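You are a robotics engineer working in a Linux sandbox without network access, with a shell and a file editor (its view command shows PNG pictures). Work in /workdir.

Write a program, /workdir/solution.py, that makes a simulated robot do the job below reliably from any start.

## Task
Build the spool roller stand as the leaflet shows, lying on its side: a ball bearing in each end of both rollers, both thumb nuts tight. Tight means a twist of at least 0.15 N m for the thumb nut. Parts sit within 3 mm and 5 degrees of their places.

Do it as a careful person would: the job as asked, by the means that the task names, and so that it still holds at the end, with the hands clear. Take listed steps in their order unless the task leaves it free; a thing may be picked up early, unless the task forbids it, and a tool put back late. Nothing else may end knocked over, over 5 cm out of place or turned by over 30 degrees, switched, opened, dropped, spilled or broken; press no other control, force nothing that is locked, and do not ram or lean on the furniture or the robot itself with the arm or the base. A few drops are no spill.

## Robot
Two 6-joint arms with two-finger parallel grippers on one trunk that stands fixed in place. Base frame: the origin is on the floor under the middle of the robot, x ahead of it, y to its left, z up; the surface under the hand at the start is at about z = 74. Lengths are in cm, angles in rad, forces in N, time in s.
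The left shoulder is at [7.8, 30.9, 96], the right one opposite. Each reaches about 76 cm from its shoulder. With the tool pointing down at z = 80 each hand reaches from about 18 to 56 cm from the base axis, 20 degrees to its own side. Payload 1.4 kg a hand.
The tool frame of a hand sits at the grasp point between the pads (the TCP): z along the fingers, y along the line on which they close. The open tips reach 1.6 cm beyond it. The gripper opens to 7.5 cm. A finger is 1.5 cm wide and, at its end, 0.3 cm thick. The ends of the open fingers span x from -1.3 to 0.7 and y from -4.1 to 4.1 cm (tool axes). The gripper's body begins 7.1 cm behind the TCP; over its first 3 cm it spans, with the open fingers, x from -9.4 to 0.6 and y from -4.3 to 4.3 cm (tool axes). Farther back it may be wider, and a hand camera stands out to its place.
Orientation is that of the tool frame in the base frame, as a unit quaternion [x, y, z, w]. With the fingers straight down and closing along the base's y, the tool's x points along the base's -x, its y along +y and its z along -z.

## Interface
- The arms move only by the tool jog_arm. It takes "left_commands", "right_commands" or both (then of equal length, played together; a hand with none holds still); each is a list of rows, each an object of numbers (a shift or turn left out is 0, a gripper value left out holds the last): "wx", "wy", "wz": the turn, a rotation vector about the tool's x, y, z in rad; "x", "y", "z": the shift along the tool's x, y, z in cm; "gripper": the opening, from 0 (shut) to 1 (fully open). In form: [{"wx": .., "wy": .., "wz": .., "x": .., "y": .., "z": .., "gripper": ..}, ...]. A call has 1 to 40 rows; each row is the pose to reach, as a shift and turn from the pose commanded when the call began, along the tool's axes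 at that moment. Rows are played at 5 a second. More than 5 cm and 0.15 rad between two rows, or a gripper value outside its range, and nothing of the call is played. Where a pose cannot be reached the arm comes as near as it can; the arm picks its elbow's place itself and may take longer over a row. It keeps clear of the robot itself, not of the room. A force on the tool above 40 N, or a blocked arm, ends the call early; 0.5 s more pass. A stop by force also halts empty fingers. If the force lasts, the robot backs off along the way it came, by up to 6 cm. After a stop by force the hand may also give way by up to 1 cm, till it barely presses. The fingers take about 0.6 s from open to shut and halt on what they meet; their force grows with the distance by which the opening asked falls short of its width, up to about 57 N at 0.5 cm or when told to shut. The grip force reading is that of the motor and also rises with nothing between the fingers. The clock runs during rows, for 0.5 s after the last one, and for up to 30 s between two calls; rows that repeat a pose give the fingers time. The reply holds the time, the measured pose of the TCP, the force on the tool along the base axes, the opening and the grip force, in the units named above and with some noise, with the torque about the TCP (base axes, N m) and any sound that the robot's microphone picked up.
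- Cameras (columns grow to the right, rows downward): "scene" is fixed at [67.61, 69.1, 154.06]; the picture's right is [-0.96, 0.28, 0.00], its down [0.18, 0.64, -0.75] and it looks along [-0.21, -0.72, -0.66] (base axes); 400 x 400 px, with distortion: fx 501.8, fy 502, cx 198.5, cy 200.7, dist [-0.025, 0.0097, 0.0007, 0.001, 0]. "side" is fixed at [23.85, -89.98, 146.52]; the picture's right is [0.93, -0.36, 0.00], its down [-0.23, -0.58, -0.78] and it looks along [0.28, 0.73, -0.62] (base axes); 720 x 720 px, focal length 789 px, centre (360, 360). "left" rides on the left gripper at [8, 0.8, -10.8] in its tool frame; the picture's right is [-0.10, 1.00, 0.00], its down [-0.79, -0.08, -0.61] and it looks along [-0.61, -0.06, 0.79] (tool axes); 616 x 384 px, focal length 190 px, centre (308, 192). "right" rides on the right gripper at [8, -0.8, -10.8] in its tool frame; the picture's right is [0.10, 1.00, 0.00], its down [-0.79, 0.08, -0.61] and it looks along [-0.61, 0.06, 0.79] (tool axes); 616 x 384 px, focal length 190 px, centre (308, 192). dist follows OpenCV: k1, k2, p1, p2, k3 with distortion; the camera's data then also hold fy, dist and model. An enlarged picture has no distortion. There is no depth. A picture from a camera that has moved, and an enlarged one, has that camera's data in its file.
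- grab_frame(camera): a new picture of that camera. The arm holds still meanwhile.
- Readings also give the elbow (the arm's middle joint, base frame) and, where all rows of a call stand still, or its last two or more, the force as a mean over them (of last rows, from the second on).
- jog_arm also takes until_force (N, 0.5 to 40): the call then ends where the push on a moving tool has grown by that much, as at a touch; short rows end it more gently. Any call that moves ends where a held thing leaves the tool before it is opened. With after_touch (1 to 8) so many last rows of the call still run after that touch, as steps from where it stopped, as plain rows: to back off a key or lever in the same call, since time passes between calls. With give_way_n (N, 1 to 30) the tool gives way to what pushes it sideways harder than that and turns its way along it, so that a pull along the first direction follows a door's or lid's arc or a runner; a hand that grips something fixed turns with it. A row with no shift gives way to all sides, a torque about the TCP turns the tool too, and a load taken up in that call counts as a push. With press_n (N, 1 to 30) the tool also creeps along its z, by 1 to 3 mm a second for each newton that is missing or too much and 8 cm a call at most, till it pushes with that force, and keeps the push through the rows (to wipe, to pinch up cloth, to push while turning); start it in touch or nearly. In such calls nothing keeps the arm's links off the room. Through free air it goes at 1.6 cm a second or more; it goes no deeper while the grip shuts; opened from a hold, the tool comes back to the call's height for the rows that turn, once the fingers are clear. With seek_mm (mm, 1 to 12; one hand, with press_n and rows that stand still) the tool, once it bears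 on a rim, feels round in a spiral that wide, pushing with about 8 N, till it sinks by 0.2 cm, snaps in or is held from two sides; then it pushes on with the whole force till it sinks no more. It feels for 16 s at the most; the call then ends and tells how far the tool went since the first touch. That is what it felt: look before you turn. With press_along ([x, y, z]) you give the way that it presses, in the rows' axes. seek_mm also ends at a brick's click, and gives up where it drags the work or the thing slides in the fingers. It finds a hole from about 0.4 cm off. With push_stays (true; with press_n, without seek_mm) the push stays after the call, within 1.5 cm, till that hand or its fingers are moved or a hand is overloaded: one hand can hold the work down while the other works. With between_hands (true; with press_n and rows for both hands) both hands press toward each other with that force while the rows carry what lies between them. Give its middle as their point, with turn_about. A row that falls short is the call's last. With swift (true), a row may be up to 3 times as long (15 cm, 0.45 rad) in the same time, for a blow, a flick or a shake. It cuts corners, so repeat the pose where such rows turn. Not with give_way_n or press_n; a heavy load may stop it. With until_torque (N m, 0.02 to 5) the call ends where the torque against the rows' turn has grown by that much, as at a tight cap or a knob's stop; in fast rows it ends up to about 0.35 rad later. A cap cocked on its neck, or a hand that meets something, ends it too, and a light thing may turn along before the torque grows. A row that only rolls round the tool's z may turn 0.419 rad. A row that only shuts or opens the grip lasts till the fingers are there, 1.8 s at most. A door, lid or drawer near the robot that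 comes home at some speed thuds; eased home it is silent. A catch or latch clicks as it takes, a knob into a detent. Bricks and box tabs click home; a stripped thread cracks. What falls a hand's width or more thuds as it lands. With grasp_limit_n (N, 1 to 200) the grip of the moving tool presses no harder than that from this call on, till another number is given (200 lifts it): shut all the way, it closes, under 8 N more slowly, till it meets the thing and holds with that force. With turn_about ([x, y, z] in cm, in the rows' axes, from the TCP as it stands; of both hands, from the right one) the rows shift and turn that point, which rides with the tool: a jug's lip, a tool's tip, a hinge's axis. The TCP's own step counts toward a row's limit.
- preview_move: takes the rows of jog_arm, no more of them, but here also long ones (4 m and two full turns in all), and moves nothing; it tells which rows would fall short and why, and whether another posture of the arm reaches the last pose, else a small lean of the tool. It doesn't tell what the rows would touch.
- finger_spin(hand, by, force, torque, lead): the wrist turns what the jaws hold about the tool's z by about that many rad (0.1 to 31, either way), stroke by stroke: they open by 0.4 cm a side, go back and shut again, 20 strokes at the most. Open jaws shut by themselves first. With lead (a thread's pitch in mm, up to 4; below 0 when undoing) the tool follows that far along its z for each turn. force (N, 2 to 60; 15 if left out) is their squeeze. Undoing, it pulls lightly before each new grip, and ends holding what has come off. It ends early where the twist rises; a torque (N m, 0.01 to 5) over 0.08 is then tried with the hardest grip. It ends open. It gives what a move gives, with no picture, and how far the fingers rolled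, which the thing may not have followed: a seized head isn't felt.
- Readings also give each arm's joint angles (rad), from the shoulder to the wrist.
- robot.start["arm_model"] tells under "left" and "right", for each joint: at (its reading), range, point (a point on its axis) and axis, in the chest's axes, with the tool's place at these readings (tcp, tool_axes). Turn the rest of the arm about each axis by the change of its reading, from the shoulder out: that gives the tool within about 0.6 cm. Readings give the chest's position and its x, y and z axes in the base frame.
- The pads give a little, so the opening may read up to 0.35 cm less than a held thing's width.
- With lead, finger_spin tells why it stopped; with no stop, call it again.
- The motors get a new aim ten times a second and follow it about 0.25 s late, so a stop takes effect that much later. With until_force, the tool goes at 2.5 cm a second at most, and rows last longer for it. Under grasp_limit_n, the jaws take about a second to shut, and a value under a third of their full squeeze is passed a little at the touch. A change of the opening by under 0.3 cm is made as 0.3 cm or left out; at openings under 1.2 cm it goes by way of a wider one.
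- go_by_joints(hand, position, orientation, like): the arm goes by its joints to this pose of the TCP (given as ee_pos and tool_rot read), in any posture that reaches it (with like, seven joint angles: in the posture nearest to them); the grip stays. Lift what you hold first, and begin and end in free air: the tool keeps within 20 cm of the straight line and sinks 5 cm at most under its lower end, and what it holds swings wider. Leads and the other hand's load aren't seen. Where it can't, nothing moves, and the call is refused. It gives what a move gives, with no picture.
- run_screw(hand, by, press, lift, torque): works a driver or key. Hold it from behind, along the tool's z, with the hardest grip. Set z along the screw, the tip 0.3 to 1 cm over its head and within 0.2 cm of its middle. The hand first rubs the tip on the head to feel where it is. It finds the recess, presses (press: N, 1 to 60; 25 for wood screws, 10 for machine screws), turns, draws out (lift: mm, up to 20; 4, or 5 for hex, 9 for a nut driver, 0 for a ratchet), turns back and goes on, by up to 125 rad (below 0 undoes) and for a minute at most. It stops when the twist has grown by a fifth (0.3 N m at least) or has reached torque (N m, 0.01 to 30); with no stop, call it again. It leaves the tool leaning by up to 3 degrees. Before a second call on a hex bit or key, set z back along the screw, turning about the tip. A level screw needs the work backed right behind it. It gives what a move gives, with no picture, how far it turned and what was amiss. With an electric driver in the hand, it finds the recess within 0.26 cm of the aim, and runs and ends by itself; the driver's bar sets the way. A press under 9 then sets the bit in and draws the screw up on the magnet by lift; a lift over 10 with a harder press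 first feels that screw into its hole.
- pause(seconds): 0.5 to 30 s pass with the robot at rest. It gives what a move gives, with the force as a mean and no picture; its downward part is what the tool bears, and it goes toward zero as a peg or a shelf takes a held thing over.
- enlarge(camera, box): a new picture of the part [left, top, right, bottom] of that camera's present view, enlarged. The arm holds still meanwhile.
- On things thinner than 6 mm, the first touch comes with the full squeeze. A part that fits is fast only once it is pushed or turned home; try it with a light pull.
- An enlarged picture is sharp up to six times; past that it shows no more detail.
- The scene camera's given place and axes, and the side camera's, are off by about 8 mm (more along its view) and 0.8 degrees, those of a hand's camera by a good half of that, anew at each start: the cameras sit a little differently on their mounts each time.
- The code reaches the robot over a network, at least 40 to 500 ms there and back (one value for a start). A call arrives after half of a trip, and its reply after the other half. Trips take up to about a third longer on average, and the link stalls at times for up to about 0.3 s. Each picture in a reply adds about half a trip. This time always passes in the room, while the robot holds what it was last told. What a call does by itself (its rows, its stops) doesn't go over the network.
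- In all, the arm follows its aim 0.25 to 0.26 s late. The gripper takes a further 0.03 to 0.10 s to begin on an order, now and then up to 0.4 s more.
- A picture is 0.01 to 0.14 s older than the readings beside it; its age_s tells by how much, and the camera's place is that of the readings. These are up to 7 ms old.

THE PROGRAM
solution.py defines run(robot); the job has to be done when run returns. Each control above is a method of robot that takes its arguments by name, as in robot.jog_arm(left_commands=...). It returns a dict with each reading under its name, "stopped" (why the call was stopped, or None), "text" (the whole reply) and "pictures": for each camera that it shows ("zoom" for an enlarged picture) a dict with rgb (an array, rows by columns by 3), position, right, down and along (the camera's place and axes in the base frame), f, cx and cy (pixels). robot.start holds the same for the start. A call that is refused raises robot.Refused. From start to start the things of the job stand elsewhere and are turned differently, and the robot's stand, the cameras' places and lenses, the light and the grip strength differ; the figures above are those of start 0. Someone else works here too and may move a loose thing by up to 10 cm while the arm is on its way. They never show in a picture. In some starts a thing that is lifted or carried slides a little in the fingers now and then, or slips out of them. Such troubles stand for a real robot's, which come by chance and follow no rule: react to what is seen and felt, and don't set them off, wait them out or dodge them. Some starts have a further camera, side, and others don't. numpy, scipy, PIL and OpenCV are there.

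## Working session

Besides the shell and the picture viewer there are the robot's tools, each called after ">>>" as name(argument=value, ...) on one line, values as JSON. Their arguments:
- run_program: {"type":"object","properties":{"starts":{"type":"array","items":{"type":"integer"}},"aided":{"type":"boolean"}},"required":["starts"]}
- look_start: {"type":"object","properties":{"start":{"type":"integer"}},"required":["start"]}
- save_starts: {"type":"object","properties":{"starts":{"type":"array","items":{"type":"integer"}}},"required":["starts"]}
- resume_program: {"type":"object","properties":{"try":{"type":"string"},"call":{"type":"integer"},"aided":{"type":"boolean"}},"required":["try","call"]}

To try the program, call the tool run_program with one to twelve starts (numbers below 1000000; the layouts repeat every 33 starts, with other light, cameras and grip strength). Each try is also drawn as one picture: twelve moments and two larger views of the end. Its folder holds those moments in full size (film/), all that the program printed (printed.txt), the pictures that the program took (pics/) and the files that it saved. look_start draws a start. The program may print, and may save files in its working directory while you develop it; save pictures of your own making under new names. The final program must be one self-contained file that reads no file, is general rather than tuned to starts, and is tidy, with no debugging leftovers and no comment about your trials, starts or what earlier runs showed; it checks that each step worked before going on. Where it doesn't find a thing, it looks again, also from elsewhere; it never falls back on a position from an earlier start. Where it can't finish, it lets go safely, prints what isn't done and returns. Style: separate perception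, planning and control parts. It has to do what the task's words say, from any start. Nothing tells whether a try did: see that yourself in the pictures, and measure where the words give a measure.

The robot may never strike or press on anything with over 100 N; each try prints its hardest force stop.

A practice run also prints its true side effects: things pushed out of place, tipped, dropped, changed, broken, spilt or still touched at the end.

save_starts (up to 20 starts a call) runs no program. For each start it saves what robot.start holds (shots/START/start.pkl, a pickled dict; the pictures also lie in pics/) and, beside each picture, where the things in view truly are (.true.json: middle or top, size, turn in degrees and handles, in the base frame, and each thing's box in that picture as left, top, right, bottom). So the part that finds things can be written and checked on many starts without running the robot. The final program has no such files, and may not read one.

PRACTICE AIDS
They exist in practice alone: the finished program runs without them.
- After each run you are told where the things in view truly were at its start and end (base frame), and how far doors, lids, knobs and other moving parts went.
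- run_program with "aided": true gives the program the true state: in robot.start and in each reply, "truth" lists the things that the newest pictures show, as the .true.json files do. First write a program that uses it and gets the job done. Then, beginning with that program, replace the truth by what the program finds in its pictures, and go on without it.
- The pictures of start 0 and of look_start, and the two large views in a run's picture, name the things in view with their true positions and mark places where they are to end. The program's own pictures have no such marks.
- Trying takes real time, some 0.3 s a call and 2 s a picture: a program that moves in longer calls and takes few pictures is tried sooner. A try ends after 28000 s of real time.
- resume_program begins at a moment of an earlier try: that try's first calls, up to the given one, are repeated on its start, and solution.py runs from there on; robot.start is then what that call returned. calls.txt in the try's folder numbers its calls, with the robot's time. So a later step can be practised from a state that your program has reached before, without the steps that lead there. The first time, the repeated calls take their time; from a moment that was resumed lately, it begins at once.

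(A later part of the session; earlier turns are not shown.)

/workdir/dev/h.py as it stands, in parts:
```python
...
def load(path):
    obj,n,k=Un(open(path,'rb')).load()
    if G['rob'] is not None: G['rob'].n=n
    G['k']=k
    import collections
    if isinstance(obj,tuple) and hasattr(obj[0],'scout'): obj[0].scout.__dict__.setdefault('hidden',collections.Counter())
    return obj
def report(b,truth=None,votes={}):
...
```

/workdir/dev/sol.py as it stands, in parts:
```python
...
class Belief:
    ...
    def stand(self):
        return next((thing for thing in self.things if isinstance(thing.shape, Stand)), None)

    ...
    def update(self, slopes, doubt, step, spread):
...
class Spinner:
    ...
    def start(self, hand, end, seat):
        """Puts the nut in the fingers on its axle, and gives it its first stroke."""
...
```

>>> resume_program(try="042_start379", call=63, aided=true)

```text
start 379: the program crashed; ended at 142 s after 0 calls; force stops 0; side effects: none; picture: runs/044_start379/film.png
truly, at the start (base frame, cm): axle plate middle [44.4, -0.8, 79.0], turned -132.0 degrees; ball bearing middle [31.6, 33.8, 75.9], turned -87.0 degrees; flanged roller middle [36.8, 11.3, 77.7], turned 147.0 degrees; ball bearing middle [32.2, 23.4, 75.9], turned -87.0 degrees; ball bearing middle [31.9, 28.6, 75.9], turned -87.0 degrees; flanged roller middle [49.4, 38.9, 77.7], turned -7.0 degrees; ball bearing middle [32.4, 18.3, 75.9], turned -87.0 degrees; cross brace middle [38.9, -33.5, 79.0], turned -85.0 degrees; side plate middle [52.8, -19.1, 75.6], turned -119.0 degrees; thumb nut middle [40.9, -18.8, 74.7], turned -174.0 degrees; thumb nut middle [34.0, -3.5, 74.7], turned 30.0 degrees; peg board middle [32.0, 26.0, 75.1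], turned -87.0 degrees; brace holder middle [38.9, -33.5, 74.6], turned -85.0 degrees; plate rest middle [52.8, -19.1, 74.6], turned -119.0 degrees
truly, at the end (base frame, cm): axle plate middle [50.4, -5.6, 75.5], turned -116.0 degrees; ball bearing middle [31.6, 33.8, 75.9], turned -87.0 degrees; flanged roller middle [36.8, 11.3, 77.7], turned 147.0 degrees; ball bearing middle [32.2, 23.4, 75.9], turned -87.0 degrees; ball bearing middle [31.9, 28.6, 75.9], turned -87.0 degrees; flanged roller middle [49.4, 38.9, 77.7], turned -7.0 degrees; ball bearing middle [32.4, 18.3, 75.9], turned -87.0 degrees; cross brace middle [38.9, -33.5, 79.0], turned -85.0 degrees; side plate middle [52.8, -19.1, 75.6], turned -119.0 degrees; thumb nut middle [40.9, -18.8, 74.7], turned -174.0 degrees; thumb nut middle [34.0, -3.5, 74.7], turned 30.0 degrees; brace holder middle [38.9, -33.5, 74.6], turned -85.0 degrees; peg board middle [32.0, 26.0, 75.1], turned -87.0 degrees; plate rest middle [52.8, -19.1, 74.6], turned -119.0 degrees
Traceback (most recent call last):
  File "solution.py", line 4, in run
    back.run(robot,more=1)
    ~~~~~~~~^^^^^^^^^^^^^^
  File "/workdir/dev/back.py", line 13, in run
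    ck,k=find(robot); print(ck)
         ~~~~^^^^^^^
  File "/workdir/dev/back.py", line 11, in find
    raise Exception(f'no checkpoint at {t} {best}')
Exception: no checkpoint at 141.2 []
```

```bash
cd /workdir && cat > dev/back.py <<'EOF'
"""resume from whichever checkpoint is like the robot's present state"""
import glob,re,os,numpy as np,h as H, drop2
def find(robot):
    t=robot.start['t']; best=[]
    for log in glob.glob('/workdir/runs/*/log.txt'):
        if int(log.split('/')[3][:3])<41: continue
        for m in re.finditer(r'== checkpoint (\w+) call (\d+) t=([\d.]+)',open(log).read()):
            ck=log.replace('log.txt',f'ck_{m[1]}.pkl')
            if abs(float(m[3])-t)<1+0.04*t and os.path.exists(ck):
                H.G['rob']=H.Rob(robot); job,k=H.load(ck)
                d=sum(np.abs(np.subtract(job.cell.arms[h].reply[h+'_ee_pos'],robot.start[h+'_ee_pos'])).sum() for h in ('left','right'))
                best.append((round(d+abs(float(m[3])-t)/t*5,2),ck,k))
    best.sort(); print(best[:3]); return best[0][1:]
def run(robot,more=0):
    ck,k=find(robot)
    H.G.update(save='bad',dump='bad')
    drop2.run(robot,ck=ck,last=k+more,armed=False,share=0)
EOF
```

```text
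(no output)
```

>>> resume_program(try="042_start376", call=58, aided=true)

```text
start 376: the program ran to its end; ended at 361 s after 93 calls; force stops 0; side effects: none; picture: runs/045_start376/film.png
truly, at the start (base frame, cm): axle plate middle [38.7, -13.1, 79.0], turned 33.0 degrees; ball bearing middle [37.0, 23.6, 75.9], turned -89.0 degrees; flanged roller middle [50.4, 8.7, 77.7], turned 56.0 degrees; ball bearing middle [37.2, 13.2, 75.9], turned -89.0 degrees; ball bearing middle [37.1, 18.4, 75.9], turned -89.0 degrees; flanged roller middle [58.6, 19.8, 77.7], turned -3.0 degrees; ball bearing middle [37.2, 8.0, 75.9], turned -89.0 degrees; cross brace middle [57.4, -46.7, 79.0], turned -60.0 degrees; side plate middle [53.3, -24.5, 75.6], turned -94.0 degrees; thumb nut middle [54.6, -4.5, 74.7], turned -73.0 degrees; thumb nut middle [34.9, -23.4, 74.7], turned -102.0 degrees; plate rest middle [53.3, -24.5, 74.6], turned -94.0 degrees; peg board middle [37.1, 15.8, 75.1], turned -89.0 degrees; brace holder middle [57.4, -46.7, 74.6], turned -60.0 degrees
truly, at the end (base frame, cm): axle plate middle [36.7, -7.0, 79.0], turned -89.0 degrees; ball bearing middle [37.1, 23.6, 75.9], turned -89.0 degrees; flanged roller middle [50.4, 8.7, 77.7], turned 56.0 degrees; ball bearing middle [37.2, 13.2, 75.9], turned -89.0 degrees; ball bearing middle [37.1, 18.4, 75.9], turned -89.0 degrees; flanged roller middle [58.6, 19.8, 77.7], turned -3.0 degrees; ball bearing middle [36.8, -12.2, 75.3], turned -139.0 degrees; cross brace middle [57.4, -46.7, 79.0], turned -60.0 degrees; side plate middle [53.3, -24.5, 75.6], turned -94.0 degrees; thumb nut middle [54.6, -4.5, 74.7], turned -73.0 degrees; thumb nut middle [34.9, -23.4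, 74.7], turned -102.0 degrees; brace holder middle [57.4, -46.7, 74.6], turned -60.0 degrees; peg board middle [37.2, 15.8, 75.1], turned -89.0 degrees; plate rest middle [53.3, -24.5, 74.6], turned -94.0 degrees
[(np.float64(0.07), '/workdir/runs/042_start376/ck_01b.pkl', 1), (np.float64(4.09), '/workdir/runs/042_start372/ck_01b.pkl', 1), (np.float64(68.51), '/workdir/runs/042_start371/ck_02.pkl', 2)]
n stand bearing [-0.28  0.15  0.7  -0.61 -0.09 -0.  ]
  RESULT ok 2 fitting a bearing 31 calls
DONE
```

```bash
cd /workdir; cat runs/045_start376/printed.txt | head -5; grep -vE "^   (fit|offset|lowered)" runs/045_start376/log.txt | cut -c1-200 | head -70
```

```text
[(np.float64(0.07), '/workdir/runs/042_start376/ck_01b.pkl', 1), (np.float64(4.09), '/workdir/runs/042_start372/ck_01b.pkl', 1), (np.float64(68.51), '/workdir/runs/042_start371/ck_02.pkl', 2)]
n stand bearing [-0.28  0.15  0.7  -0.61 -0.09 -0.  ]
  RESULT ok 2 fitting a bearing 31 calls
DONE

== checkpoint 01 call 58 t=122.9 cpu=1
STEP 1 setting out the axle plate
  RECOVER [58] False
  search [61] axle plate 0 [37.12 -9.79 86.67]
   truth: [([32.8, -5.4, 75.5], 103), ([53.3, -24.5, 75.6], 0), ([53.3, -24.5, 74.6], 0)]
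  ODD 95 axle plate [36.18 -8.35 75.1 ] ('LYING_STAND', array([32.62, -5.49, 76.43]), 1) 48s
   truth: [([32.8, -5.4, 75.5], 103), ([53.3, -24.5, 75.6], 0), ([53.3, -24.5, 74.6], 0)]
  found axle plate [32.7  -5.51 74.  ]
  pick LYING_STAND-> [76] axle plate left at [32.7  -5.51 74.  ] tilt 40 course -47 cost 0.0
   NEW [78] leaflet [82.2, 0.1, 87.3] y-83 t0
   pick miss [ 0.25  1.01 -1.28 -0.12 -0.15 -0.22] F[0.5, 1.1, 0.8] w2.64
   NEW [86] axle plate [32.8, -5.1, 78.0] y43 t102
   in hand [-43.59   0.09  26.63  78.78  79.32  61.91] F[-0.5, -0.1, -3.3] w0.67
  set down [(array([49., 37.]), 60)]
   NEW [91] axle plate [50.1, 37.8, 81.5] y-34 t22
   LAG [91] left True {'aloft': np.False_} [ 4. 10. -7.  2. 33. 14.] [ 3.  6. -3. -3. 30.  9.]
   NEW [93] axle plate [49.9, 37.4, 80.3] y-30 t22
   LAG [93] left True {'gain': 1.0} [-0. -3.  3. -3. 32.  2.] [ 1.  1. -0. -3. 31.  5.]
   NEW [95] axle plate [49.0, 35.8, 79.0] y-30 t0
  pick AXLE_PLATE-> [97] axle plate left at [48.63 36.19 74.  ] tilt 10 course 15 cost 0.0
   pick miss [-0.98 -0.21 -1.08 -0.31 -0.25 -0.03] F[-0.7, -0.6, 1.2] w3.37
   in hand [ 0.77  1.17  0.26  0.07 -0.08 -0.23] F[0.0, -0.2, -3.3] w0.68
  set down [(array([36., -6.]), 90)]
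   NEW [111] axle plate [36.5, -6.3, 81.0] y-90 t3
   NEW [114] axle plate [36.7, -6.5, 79.0] y-89 t0
  RESULT ok 1 setting out the axle plate 59 calls
== checkpoint 02 call 117 t=293.6 cpu=58
STEP 2 fitting a bearing
  pick BEARING-> [117] bearing right at [36.85  8.26 75.59] tilt 20 course 51 cost 0.2
   pick miss [-0.04 -0.62  1.25  0.3   0.09  0.21] F[-2.5, -2.4, 1.2] w3.8
   in hand [ 0.05  2.24  1.32  0.38 -0.26  0.3 ] F[0.3, 0.5, -1.6] w2.04
   NEW [142] ball bearing [36.7, -11.7, 76.0] y-139 t0
   on stand bearing [-0.28  0.15  0.7  -0.61 -0.09 -0.  ]
  RESULT ok 2 fitting a bearing 31 calls
DONE
```

```bash
cd /workdir && for c in "371 4" "375 4" "371 9" "382 8" "372 11"; do set -- $c; echo "=== $1 step $2"; awk "/^STEP $2 /{p=1} /^STEP $(($2+1)) /{p=0} p" runs/042_start$1/log.txt | grep -E "LANDED|ODD|found|TROUBLE|pick [A-Z]|set down|RESULT|stand at|checkpoint" | cut -c1-170 | head -24; done
```

```text
=== 371 step 4
  pick BRACE-> [253] cross brace right at [ 44.05 -42.04  74.5 ] tilt 15 course 19 cost 0.0
  TROUBLE [266] Trouble the cross brace has left the fingers < check_load send send follow arrive travel
  LANDED cross brace [([36.4, 1.4, 75.1], 97, -101, [73.9, 76.3])] stand [41.06  0.4 ]
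== checkpoint 04b call 274 t=585.0 cpu=45
  stand at [289] [41.15  0.59 74.01] 81
  ODD 196 cross brace [36.41  1.23 75.1 ] ('LYING_BRACE', array([36.31,  1.27, 75.28]), 11) 34s
  ODD 209 bearing [33.61  4.22 75.1 ] None 3s
  ODD 210 bearing [40.94  5.   75.1 ] None 2s
  ODD 211 bearing [ 34.95 -14.6   75.1 ] None 2s
  ODD 233 bearing [35.44 -1.29 75.1 ] None 3s
  ODD 234 bearing [41.25  0.62 75.1 ] None 2s
  ODD 235 bearing [40.85 -5.5  75.1 ] None 2s
  ODD 236 bearing [47.55 10.8  75.1 ] None 3s
  ODD 237 bearing [ 41.   -16.25  75.1 ] None 2s
  ODD 238 bearing [ 33.94 -21.75  75.1 ] None 2s
  ODD 239 bearing [ 39.5  -23.25  75.1 ] None 2s
  ODD 240 bearing [ 58.83 -12.    75.1 ] None 3s
  ODD 241 bearing [64.83  1.08 75.1 ] None 3s
  TROUBLE [453] Trouble a bearing is nowhere to be seen < search restock set_out recover attempt
  stand at [460] [41.14  0.61 74.01] 81
  ODD 253 bearing [ 34.85 -15.03  75.1 ] None 2s
  ODD 254 bearing [ 33.81 -22.38  75.1 ] None 2s
  ODD 255 bearing [ 40.  -23.5  75.1] None 2s
  ODD 279 bearing [36.24  4.13 75.1 ] ('BEARING', array([36.26,  3.77, 73.92]), 4) 5s
=== 375 step 4
  pick BRACE-> [879] cross brace right at [ 31.97 -21.09  74.49] tilt 15 course -1 cost 0.0
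  TROUBLE [891] Trouble the cross brace has left the fingers < check_load send send follow arrive travel
  LANDED cross brace [([40.8, -3.7, 74.4], 90, -13, [74.0, 74.8])] stand [33.08  5.98]
== checkpoint 04b call 899 t=2317.3 cpu=228
  stand at [911] [33.17  6.01 74.01] 83
  found cross brace [40.68 -4.01 74.  ]
  pick LYING_BRACE->BRACE [916] cross brace left at [40.68 -4.01 74.  ] tilt 40 course -103 cost 0.0
  set down [(array([51.,  5.]), 120)]
  pick BRACE-> [935] cross brace left at [51.12  5.06 74.  ] tilt 25 course 30 cost 0.2
  TROUBLE [947] Trouble the cross brace has left the fingers < check_load send send follow arrive travel
  stand at [955] [33.1   5.99 74.01] 83
  found cross brace [57.94 -1.7  73.96]
  pick LYING_BRACE->LYING_BRACE [960] cross brace left at [57.94 -1.7  73.96] tilt 30 course -59 cost 0.0
  TROUBLE [963] Missing a part is not where it was < come_down reach_for pick relay
  stand at [970] [33.02  6.   74.01] 83
  found cross brace [56.88 -0.2  73.99]
  pick LYING_BRACE->LYING_BRACE [974] cross brace left at [56.88 -0.2  73.99] tilt 40 course -60 cost 0.0
  TROUBLE [980] Missing the cross brace is not where it was < locate reach_for pick relay
  stand at [987] [33.05  5.99 74.01] 83
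  found cross brace [57.05 -0.51 73.99]
  pick LYING_BRACE->LYING_BRACE [991] cross brace left at [57.05 -0.51 73.99] tilt 25 course -60 cost 0.0
  TROUBLE [995] Missing a part is not where it was < come_down reach_for pick relay
  stand at [1002] [32.99  6.   74.01] 83
  found cross brace [56.85 -0.15 73.99]
=== 371 step 9
  pick SIDE_PLATE-> [1706] side plate right at [ 37.15 -19.21  75.23] tilt 20 course 82 cost 0.2
  TROUBLE [1719] Trouble the side plate has left the fingers < check_load send send follow arrive travel
  LANDED side plate [([41.8, 0.5, 74.4], 0, -101, [74.0, 74.8])] stand [46.96 -1.23]
== checkpoint 09b call 1727 t=4398.6 cpu=457
  stand at [1730] [46.94 -1.22 74.  ] 82
  ODD 684 side plate [42.54  0.12 75.1 ] ('SIDE_PLATE', array([41.77,  0.52, 74.49]), 0) 14s
  found side plate [41.75  0.57 74.  ]
  TROUBLE [1746] Trouble no hand can take the side plate < relay fetch place fit attempt run run
  stand at [1753] [46.93 -1.18 74.  ] 82
  set down [(array([34., -3.]), 82)]
  TROUBLE [1773] Missing the axle plate is not where it was < locate set_down settle_stand set_out recover
  stand at [1791] [33.36 -2.62 74.  ] 89
  TROUBLE [1796] Missing the axle plate is not where it was < locate reach_for pick settle_stand
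  stand at [1814] [33.33 -2.57 74.  ] 89
  TROUBLE [1820] Missing the axle plate is not where it was < locate reach_for pick settle_stand
  stand at [1837] [33.62 -2.93 74.  ] 87
  pick SIDE_PLATE-> [1837] side plate right at [41.75  0.4  74.  ] tilt 10 course 79 cost 1.0
  TROUBLE [1851] Missing the axle plate is not where it was < locate measure approach insert place fit
  stand at [1898] [68.95 -6.24 74.  ] -85
  set down []
  TROUBLE [1908] Trouble no hand can take the side plate < relay fetch place fit attempt run run
  RESULT FAILED 9 fitting a side plate no hand can take the side plate
== checkpoint 10 call 1911 t=4882.0 cpu=610
=== 382 step 8
  TROUBLE [1430] Trouble no hand can take the bearing < relay fetch place fit attempt run run
  stand at [1436] [34.81 -2.16 74.03] 98
  TROUBLE [1436] Trouble no hand can take the bearing < relay fetch place fit attempt run run
  stand at [1443] [34.82 -2.17 74.03] 98
  TROUBLE [1443] Trouble no hand can take the bearing < relay fetch place fit attempt run run
  stand at [1450] [34.79 -2.17 74.03] 98
  TROUBLE [1450] Trouble no hand can take the bearing < relay fetch place fit attempt run run
  stand at [1457] [34.82 -2.15 74.03] 98
  TROUBLE [1457] Trouble no hand can take the bearing < relay fetch place fit attempt run run
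  stand at [1464] [34.82 -2.14 74.03] 98
  TROUBLE [1464] Trouble no hand can take the bearing < relay fetch place fit attempt run run
  stand at [1471] [34.82 -2.13 74.03] 98
  TROUBLE [1471] Trouble no hand can take the bearing < relay fetch place fit attempt run run
  RESULT FAILED 8 fitting a bearing no hand can take the bearing
== checkpoint 09 call 1474 t=3658.3 cpu=333
=== 372 step 11
  TROUBLE [2634] Trouble no hand can take the thumb nut < relay fetch fetch fasten attempt run run
  stand at [2641] [39.15  3.1  74.  ] -90
  TROUBLE [2641] Trouble no hand can take the thumb nut < relay fetch fetch fasten attempt run run
  stand at [2648] [39.13  3.13 74.01] -90
  TROUBLE [2648] Trouble no hand can take the thumb nut < relay fetch fetch fasten attempt run run
  stand at [2655] [39.12  3.11 74.01] -90
  TROUBLE [2655] Trouble no hand can take the thumb nut < relay fetch fetch fasten attempt run run
  stand at [2662] [39.04  3.13 74.01] -90
  TROUBLE [2662] Trouble no hand can take the thumb nut < relay fetch fetch fasten attempt run run
  stand at [2669] [39.05  3.11 74.01] -90
  TROUBLE [2669] Trouble no hand can take the thumb nut < relay fetch fetch fasten attempt run run
  stand at [2676] [39.14  3.11 74.01] -90
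  TROUBLE [2676] Trouble no hand can take the thumb nut < relay fetch fetch fasten attempt run run
  RESULT FAILED 11 fastening a thumb nut no hand can take the thumb nut
```

```bash
cd /workdir && awk "/^STEP 4 /{p=1} /^STEP 5 /{p=0} p" runs/042_start375/log.txt | sed -n '/\[947\]/,/\[981\]/p' | cut -c1-190 | head -60; ls runs/042_start375/f | awk '$0>"3"' | head -50 | tr '\n' ' '
```

```text
   NEW [947] cross brace [55.5, -1.1, 76.1] y-56 t90
   [947] jog_arm STOPPED: stopped in row 5 (left hand): the held thing left the tool; the commanded pose is now the measured one
  TROUBLE [947] Trouble the cross brace has left the fingers < check_load send send follow arrive travel
  RECOVER [947] False
   fit 366 [955] axle plate 307/365 at [33.14  5.96 74.11] d [-0.02 -0.03  0.1 ] [-0.11  0.04 -0.1 ] sd [0.43 0.44 0.14]
  stand at [955] [33.1   5.99 74.01] 83
  search [955] cross brace [51.71  4.61 83.18]
   truth: [([55.5, -1.1, 76.1], 90), ([32.5, -20.6, 74.6], 0)]
   fit 367 [957] roller     150/176 at [48.52 16.65 74.07] d [ 0.05 -0.03  0.07] [-0.04  0.07  0.02] sd [0.22 0.23 0.2 ]
   fit 368 [959] roller     175/188 at [48.64 16.78 73.98] d [-0.11 -0.1  -0.02] [-0.06  0.08  0.06] sd [0.23 0.25 0.21]
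   fit 369 [959] cross brac 122/155 at [59.22 -0.83 71.17] d [-0.53 -2.26 -2.83] [ 0.41 -0.03  0.27] sd [1.02 1.03 0.63]
   fit 370 [960] cross brac 118/155 at [59.97 -1.06 70.45] d [-1.1  -2.79 -3.55] [0.13 0.03 0.05] sd [1.02 1.03 0.63]
  found cross brace [57.94 -1.7  73.96]
  pick LYING_BRACE->LYING_BRACE [960] cross brace left at [57.94 -1.7  73.96] tilt 30 course -59 cost 0.0
   fit 371 [962] cross brac  54/159 at [57.13 -2.49 74.04] d [-0.26  1.1   0.07] [ 0.46  0.08 -1.62] sd [0.24 0.28 0.26]
   fit 372 [963] cross brac  44/159 at [56.7  -1.76 74.03] d [0.59 1.09 0.06] [ 0.2   0.02 -1.5 ] sd [0.59 0.61 0.33]
  forget [963] cross brace [57.94 -1.7  73.96]
  TROUBLE [963] Missing a part is not where it was < come_down reach_for pick relay
  RECOVER [963] True
   fit 373 [970] axle plate 293/349 at [33.12  5.94 74.11] d [-0.04 -0.07  0.09] [-0.22  0.09 -0.03] sd [0.38 0.39 0.14]
  stand at [970] [33.02  6.   74.01] 83
  search [970] cross brace [60.31 -5.59 74.36]
   truth: [([55.5, -1.1, 76.1], 90), ([32.5, -20.6, 74.6], 0)]
   fit 374 [973] side plate 216/216 at [ 56.6  -19.91  75.41] d [-0.09 -0.02  0.21] [-0.15  0.16  0.12] sd [0.25 0.24 0.22]
   fit 375 [973] cross brac 106/151 at [57.04  0.32 73.34] d [ 0.11 -0.62 -0.66] [0.09 0.04 9.61] sd [1.02 1.02 0.62]
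   fit 376 [974] cross brac 108/151 at [57.19  0.17 73.26] d [-0.08 -0.71 -0.74] [0.07 0.11 9.95] sd [1.02 1.02 0.62]
  found cross brace [56.88 -0.2  73.99]
  pick LYING_BRACE->LYING_BRACE [974] cross brace left at [56.88 -0.2  73.99] tilt 40 course -60 cost 0.0
   fit 377 [977] side plate 215/216 at [ 56.56 -19.92  75.58] d [-0.1   0.02  0.37] [-0.15  0.42 -0.11] sd [0.25 0.27 0.3 ]
   fit 378 [979] cross brac  11/156 at [56.63 -0.63 74.12] d [-0.26  0.42  0.13] [-0.03  0.23 -1.07] sd [0.28 0.29 0.2 ]
   fit 379 [980] cross brac  21/156 at [55.64 -1.69 74.42] d [-0.69  1.81  0.42] [ -0.07   0.58 -12.55] sd [0.59 0.61 0.29]
  forget [980] cross brace [56.87 -0.19 73.99]
  TROUBLE [980] Missing the cross brace is not where it was < locate reach_for pick relay
  RECOVER [980] False
   fit 380 [987] axle plate 302/352 at [33.11  5.97 74.06] d [-0.02 -0.1   0.05] [-0.11  0.02 -0.07] sd [0.39 0.39 0.14]
  stand at [987] [33.05  5.99 74.01] 83
  search [987] cross brace [59.13 -4.14 74.39]
   truth: [([55.5, -1.1, 76.1], 90), ([32.5, -20.6, 74.6], 0)]
   fit 381 [990] side plate 213/213 at [ 56.55 -19.86  75.36] d [-0.05  0.03  0.15] [-0.07  0.13  0.09] sd [0.25 0.24 0.21]
   fit 382 [990] cross brac 111/152 at [57.2   0.1  73.25] d [ 0.17 -0.91 -0.75] [0.11 0.03 0.26] sd [1.02 1.02 0.62]
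   fit 383 [991] cross brac 108/152 at [57.5  -0.24 73.13] d [-0.28 -1.   -0.87] [0.13 0.09 0.02] sd [1.02 1.02 0.62]
  found cross brace [57.05 -0.51 73.99]
  pick LYING_BRACE->LYING_BRACE [991] cross brace left at [57.05 -0.51 73.99] tilt 25 course -60 cost 0.0
   fit 384 [994] cross brac  52/161 at [56.68 -1.2  74.15] d [-0.41  0.67  0.16] [ 0.27  0.27 -0.69] sd [0.24 0.26 0.25]
   fit 385 [995] cross brac  42/161 at [56.66 -1.25 74.05] d [-0.44  0.71  0.06] [ 0.07  0.1  -0.11] sd [0.59 0.6  0.33]
  forget [995] cross brace [57.05 -0.51 73.99]
  TROUBLE [995] Missing a part is not where it was < come_down reach_for pick relay
  RECOVER [995] False
   fit 386 [1002] axle plate 297/348 at [33.15  5.92 74.09] d [-0.05 -0.11  0.07] [-0.32  0.09  0.08] sd [0.39 0.39 0.14]
  stand at [1002] [32.99  6.   74.01] 83
  search [1002] cross brace [59.32 -4.46 74.39]
   truth: [([55.5, -1.1, 76.1], 90), ([32.5, -20.6, 74.6], 0)]
   fit 387 [1005] side plate 213/213 at [ 56.54 -19.91  75.32] d [-0.1   0.02  0.1 ] [-0.06  0.12  0.02] sd [0.25 0.24 0.21]
   fit 388 [1005] cross brac 111/152 at [57.22  0.11 73.26] d [ 0.17 -0.93 -0.74] [0.11 0.02 0.18] sd [1.02 1.02 0.62]
   fit 389 [1006] cross brac 107/152 at [57.28  0.22 73.12] d [ 0.23 -1.04 -0.88] [ 0.16  0.15 -0.08] sd [1.02 1.02 0.62]
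  found cross brace [56.85 -0.15 73.99]
  pick LYING_BRACE->LYING_BRACE [1006] cross brace left at [56.85 -0.15 73.99] tilt 40 course -60 cost 0.0
   fit 390 [1009] side plate 214/216 at [ 56.55 -19.85  75.41] d [-0.03  0.01  0.18] [-0.02  0.24  0.04] sd [0.25 0.27 0.3 ]
   fit 391 [1011] cross brac  12/156 at [56.73 -0.71 74.04] d [-0.43  0.38  0.05] [ 0.1  -0.08  0.61] sd [0.28 0.29 0.21]
   fit 392 [1012] cross brac  28/155 at [55.96 -1.92 74.24] d [-1.1   1.65  0.25] [ -0.04   0.31 -16.27] sd [0.59 0.61 0.29]
301_trouble.jpg 341_trouble.jpg 342_landed.jpg 351.pkl 365_trouble.jpg 371.pkl 372.pkl 372_cross.jpg 372_trouble.jpg 378.pkl 378_cross.jpg 379.pkl 379_cross.jpg 379_trouble.jpg 384.pkl 385.pkl 385_cross.jpg 385_trouble.jpg 391.pkl 391_cross.jpg 392.pkl 392_cross.jpg 392_trouble.jpg 401_trouble.jpg 402_landed.jpg 415.pkl 416.pkl 416_bearing.jpg 416_trouble.jpg 423.pkl 428.pkl 439_trouble.jpg 451.pkl 451_axle.jpg 458_roller.jpg 485_trouble.jpg 486_landed.jpg 492.pkl 567_trouble.jpg 610_trouble.jpg 620_trouble.jpg 623.pkl 676_trouble.jpg 710_roller.jpg 712_roller.jpg 714_roller.jpg 725_trouble.jpg 788_trouble.jpg 789_landed.jpg 796.pkl 
```

```bash
cd /workdir && for c in "382 7" "372 10"; do set -- $c; echo "=== $1 step $2"; awk "/^STEP $2 /{p=1} /^STEP $(($2+1)) /{p=0} p" runs/042_start$1/log.txt | grep -E "LANDED|found|TROUBLE|pick [A-Z]|set down|RESULT|checkpoint" | cut -c1-170 | head -14; done; cat dev/show.py | head -30; cat dev/mont.py
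```

```text
=== 382 step 7
  pick BEARING-> [430] bearing left at [39.74 19.73 75.61] tilt 15 course -10 cost 0.1
  TROUBLE [444] Trouble the bearing has left the fingers < check_load send send follow arrive travel
  LANDED bearing [([37.9, -6.7, 83.4], 53, -78, [82.0, 84.8])] stand [34.95 -2.22]
== checkpoint 07b call 452 t=959.2 cpu=79
  TROUBLE [608] Trouble a bearing is nowhere to be seen < search restock set_out recover attempt
  TROUBLE [770] Trouble a bearing is nowhere to be seen < search restock set_out recover attempt
  TROUBLE [932] Trouble a bearing is nowhere to be seen < search restock set_out recover attempt
  TROUBLE [1097] Trouble a bearing is nowhere to be seen < search restock set_out recover attempt
  TROUBLE [1262] Trouble a bearing is nowhere to be seen < search restock set_out recover attempt
  TROUBLE [1427] Trouble a bearing is nowhere to be seen < search restock set_out recover attempt
  RESULT FAILED 7 fitting a bearing a bearing is nowhere to be seen
== checkpoint 08 call 1430 t=3543.3 cpu=326
=== 372 step 10
  pick NUT->NUT [2537] thumb nut right at [ 35.41 -39.11  73.99] tilt -0 course -12 cost 0.0
  set down [(array([ 32., -14.]), 0)]
  TROUBLE [2549] Trouble the thumb nut has left the fingers < check_load send send follow arrive travel
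  LANDED thumb nut [([53.0, -5.8, 74.7], 0, -44, [74.0, 75.4]), ([35.9, -38.8, 74.7], 0, -75, [74.0, 75.4])] stand [39.07  2.81]
== checkpoint 10b call 2557 t=7321.9 cpu=1766
  found thumb nut [ 36.25 -39.51  74.  ]
  pick NUT->NUT [2564] thumb nut right at [ 36.25 -39.51  74.  ] tilt -0 course -16 cost 0.0
  set down [(array([ 32., -14.]), 0)]
  pick NUT-> [2583] thumb nut left at [ 32.04 -14.01  74.  ] tilt 20 course -60 cost 0.4
  RESULT ok 10 fastening a thumb nut 97 calls
== checkpoint 11 call 2634 t=7492.9 cpu=1778
import h as H, sol as S, numpy as np, sys, cv2
ims=[]
for f in sys.argv[2:]:
    shape,pics,guess,doubt,bl,F0=H.loadfit(f)
    F=H._find(shape,pics,guess,doubt,bl)
    P=pics[-1]; print(f,shape.name,F.matched.sum(),len(F.matched),F.good(shape.evidence))
    ims.append(np.hstack([H.base(P),H.draw(H.base(P),P,shape,F.pose,bl)]))
cv2.imwrite(sys.argv[1],np.vstack(ims))
#!/usr/bin/env python3
"""mont.py out cols [-s scale] files..."""
import sys, cv2, numpy as np, os
a=sys.argv[1:]
out=a[0]; cols=int(a[1]); a=a[2:]
sc=1.0
if a[0]=='-s': sc=float(a[1]); a=a[2:]
ims=[]
for f in a:
    im=cv2.imread(f)
    if sc!=1: im=cv2.resize(im,None,fx=sc,fy=sc,interpolation=cv2.INTER_AREA if sc<1 else cv2.INTER_CUBIC)
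    cv2.putText(im,os.path.basename(f)[:-4][:40],(3,14),0,0.5,(0,255,255),1)
    ims.append(im)
h=max(i.shape[0] for i in ims); w=max(i.shape[1] for i in ims)
rows=(len(ims)+cols-1)//cols
M=np.zeros((rows*h,cols*w,3),np.uint8)
for k,im in enumerate(ims):
    r,c=divmod(k,cols); M[r*h:r*h+im.shape[0],c*w:c*w+im.shape[1]]=im
cv2.imwrite(out,M)
```

```bash
cd /workdir && awk "/^STEP 9 /{p=1} /^STEP 10 /{p=0} p" runs/042_start371/log.txt | sed -n '/\[1746\]/,/\[1797\]/p' | cut -c1-190 | head -50; cd dev; python3 - <<'EOF'
import h as H, sol as S
job,k=H.load('/workdir/runs/042_start371/ck_09b.pkl')
print([(s.name,p[:3,3]) for s,p in job.belief.stand.shape.parts]); H.report(job.belief)
EOF
```

```text
   fit 685 [1746] side plate 179/203 at [41.83  0.57 74.18] d [ 0.06 -0.05  0.09] [-0.07 -0.03 -0.04] sd [0.39 0.4  0.35]
  found side plate [41.75  0.57 74.  ]
  TROUBLE [1746] Trouble no hand can take the side plate < relay fetch place fit attempt run run
  RECOVER [1746] False
   LAG [1750] left True {'aloft': np.True_} [ 16.   8.  33. -40. -16.  20.] [ 10.   3.  20. -33.  -2.  14.]
   LAG [1751] right True {'aloft': np.True_} [  7. -31.  31. -38.  19.  22.] [  1. -18.  32. -37.   7.  14.]
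   fit 686 [1753] axle plate 558/617 at [46.94 -1.15 74.06] d [0.08 0.02 0.06] [-0.03 -0.06 -0.06] sd [0.4  0.4  0.19]
  stand at [1753] [46.93 -1.18 74.  ] 82
  pick -> [1753] axle plate right at [46.93 -1.18 74.  ] tilt 10 course 37 cost 0.0
   fit 687 [1755] side plate 191/212 at [41.67  0.25 73.98] d [-0.33  0.01 -0.02] [0.08 0.28 0.01] sd [0.25 0.27 0.16]
   fit 688 [1757] axle plate 441/469 at [46.95 -0.91 73.92] d [ 0.21  0.   -0.08] [ 0.09 -0.24  0.09] sd [0.27 0.27 0.12]
   fit 689 [1760] axle plate 387/419 at [46.97 -1.07 73.94] d [-0.06 -0.04 -0.06] [ 0.07  0.03 -0.02] sd [0.16 0.17 0.14]
   pick miss [-0.45  0.19  0.03  0.11 -0.15  0.15] F[-0.7, 0.0, 1.3] w3.4
   fit 690 [1763] axle plate 370/393 at [46.96 -1.28 76.12] d [-0.02  0.05  0.08] [ 0.3   0.07 -0.15] sd [0.69 0.69 0.47]
   in hand [-0.76  1.18  0.62  0.41  0.18  0.02] F[0.0, -0.2, -4.4] w0.66
  set down [(array([34., -3.]), 82)]
   LAG [1764] right True {'aloft': np.True_} [  1. -19.  23. -44.  -6.  11.] [  2.  -6.  19. -38.   0.  11.]
   fit 691 [1765] thumb nut   85/ 86 at [27.18 -2.19 73.78] d [ 0.15 -0.08 -0.13] [-0.1  -0.08 -0.05] sd [0.29 0.23 0.35]
   NEW [1766] flanged roller [34.0, 5.0, 76.1] y-38 t85
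   LAG [1766] right True {'aloft': np.False_} [  4.  34.  19. -59.  45.  21.] [  3.  14.  19. -49.  23.  16.]
   fit 692 [1767] axle plate 395/433 at [33.59 -1.87 77.25] d [0.69 0.21 0.45] [-2.24 -4.3   4.96] sd [0.68 0.68 0.47]
   NEW [1768] axle plate [33.5, -1.6, 81.7] y-90 t16
   NEW [1768] flanged roller [34.0, 6.4, 76.3] y-32 t82
   LAG [1768] right True {'gain': 1.0} [  8.  26.   5. -38.  65.  23.] [  6.  20.  12. -43.  44.  20.]
   NEW [1769] flanged roller [33.2, -6.6, 79.3] y101 t19
   fit 693 [1772] axle plate 145/575 at [33.56 -2.6  74.1 ] d [ 0.49 -0.14  0.1 ] [ 0.09 -0.25  4.13] sd [0.42 0.42 0.19]
   fit 694 [1773] axle plate 170/575 at [33.58 -2.63 74.  ] d [ 0.46 -0.17  0.  ] [0.59 0.34 4.13] sd [0.68 0.68 0.23]
  forget [1773] axle plate [33.35 -3.07 74.  ]
  TROUBLE [1773] Missing the axle plate is not where it was < locate set_down settle_stand set_out recover
  RECOVER [1773] True
   LAG [1777] right True {'aloft': np.True_} [ -9. -37.  70. -43. -47.   6.] [ -2.  -9.  41. -43.  -2.  13.]
   LAG [1778] right True {'aloft': np.True_} [  0.   6.  12. -28.  15.  14.] [ -1.  -2.  27. -36.   7.  14.]
   fit 695 [1780] axle plate 193/578 at [33.4  -2.68 74.1 ] d [0.38 0.01 0.1 ] [ 0.4  -0.03  5.7 ] sd [0.7  0.7  0.15]
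   fit 696 [1781] axle plate 114/656 at [ 67.84 -10.83  74.1 ] d [-0.82 -2.73  0.1 ] [-0.08  0.02 -4.29] sd [1.06 1.04 0.26]
   fit 697 [1781] axle plate  91/655 at [ 64.83 -10.53  73.99] d [ 0.   -0.17 -0.01] [ 0.    0.16 -3.15] sd [1.06 1.04 0.26]
   fit 698 [1783] axle plate 221/577 at [33.44 -2.69 74.09] d [ 0.38 -0.03  0.09] [0.56 0.09 5.8 ] sd [1.07 1.07 0.15]
   fit 699 [1784] axle plate 129/650 at [ 67.87 -10.05  74.09] d [-0.06 -2.91  0.09] [-0.14 -0.26 -3.96] sd [1.06 1.04 0.26]
   fit 700 [1784] axle plate 104/655 at [ 64.74 -10.51  74.14] d [-0.04 -0.26  0.14] [-0.01  0.06 -4.55] sd [1.06 1.04 0.26]
   fit 701 [1786] axle plate 213/575 at [33.46 -2.62 74.23] d [ 0.45 -0.04  0.23] [ 0.57 -0.14  5.74] sd [1.07 1.07 0.15]
   fit 702 [1787] axle plate  96/612 at [70.65 -9.65 74.46] d [ 0.43 -5.3   0.46] [-0.57 -0.19 -4.12] sd [1.06 1.04 0.26]
   fit 703 [1787] axle plate 114/590 at [ 70.81 -10.44  74.4 ] d [0.37 5.33 0.4 ] [ 0.56  0.28 -3.98] sd [1.06 1.04 0.26]
   fit 704 [1788] axle plate  70/532 at [64.89  1.99 73.96] d [ 1.49 -0.39 -0.04] [  0.01   0.08 -25.62] sd [1.06 1.03 0.28]
   fit 705 [1788] axle plate  68/357 at [66.44  2.9  74.32] d [-2.4   1.94  0.32] [0.34 0.18 5.78] sd [1.06 1.03 0.28]
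   fit 706 [1791] axle plate 134/219 at [33.36 -2.62 74.  ] d [0.44 0.05 0.  ] [-0.02  0.03  6.07] sd [1.07 1.08 0.16]
  stand at [1791] [33.36 -2.62 74.  ] 89
  pick -> [1791] axle plate right at [33.36 -2.62 74.  ] tilt 10 course 44 cost 0.0
   fit 707 [1793] thumb nut   86/ 86 at [22.95 -8.57 74.05] d [ 0.06 -0.04  0.08] [-0.16  0.13 -0.01] sd [0.24 0.19 0.26]
   fit 708 [1793] thumb nut   80/ 86 at [27.02 -2.17 73.66] d [ 0.09  0.07 -0.25] [-0.15  0.19  0.02] sd [0.12 0.1  0.26]
   fit 709 [1793] side plate 166/168 at [41.74  0.31 73.84] d [-0.1  -0.03 -0.16] [ 0.1   0.2  -0.02] sd [0.14 0.12 0.11]
   fit 710 [1795] axle plate 114/479 at [33.54 -2.64 74.03] d [-0.02 -0.2   0.03] [ 0.09  0.03 -1.51] sd [0.28 0.3  0.1 ]
[('bearing', array([-5.2,  0. ,  0.9])), ('bearing', array([5.2, 0. , 0.9])), ('cross brace', array([0. , 0. , 0.1])), ('roller', array([-5.2,  0. ,  1. ])), ('bearing', array([-5.2,  0. ,  7.7]))]
thumb nut    [22.89 -8.61 73.96] 58 None 
thumb nut    [27.03 -2.28 73.91] 58 None 
axle plate   [46.96 -1.23 74.  ] 82 None 
left [[-15.0, -12.0, 9.0, 36.0, -32.0, -34.0], [0.0, 18.0, -7.0, 21.0, 5.0, 0.0], [-0.0, -0.0, 0.0, 0.0, -0.0, -0.0]] [[0.89, 0.03, -0.12], [0.11, -0.03, 0.06]] [[-4.0, -5.0, 0.0], [1.0, 5.0, 1.0]]
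right [[-8.0, 1.0, 4.0, -5.0, -15.0, 5.0], [0.0, 8.0, -5.0, 18.0, 0.0, 0.0], [0.0, -0.0, -0.0, 0.0, -0.0, -0.0]] [[-0.08, -0.3, -0.01], [0.08, -0.0, -0.15]] [[-2.0, -7.0, -0.0], [-4.0, 5.0, 0.0]]
```

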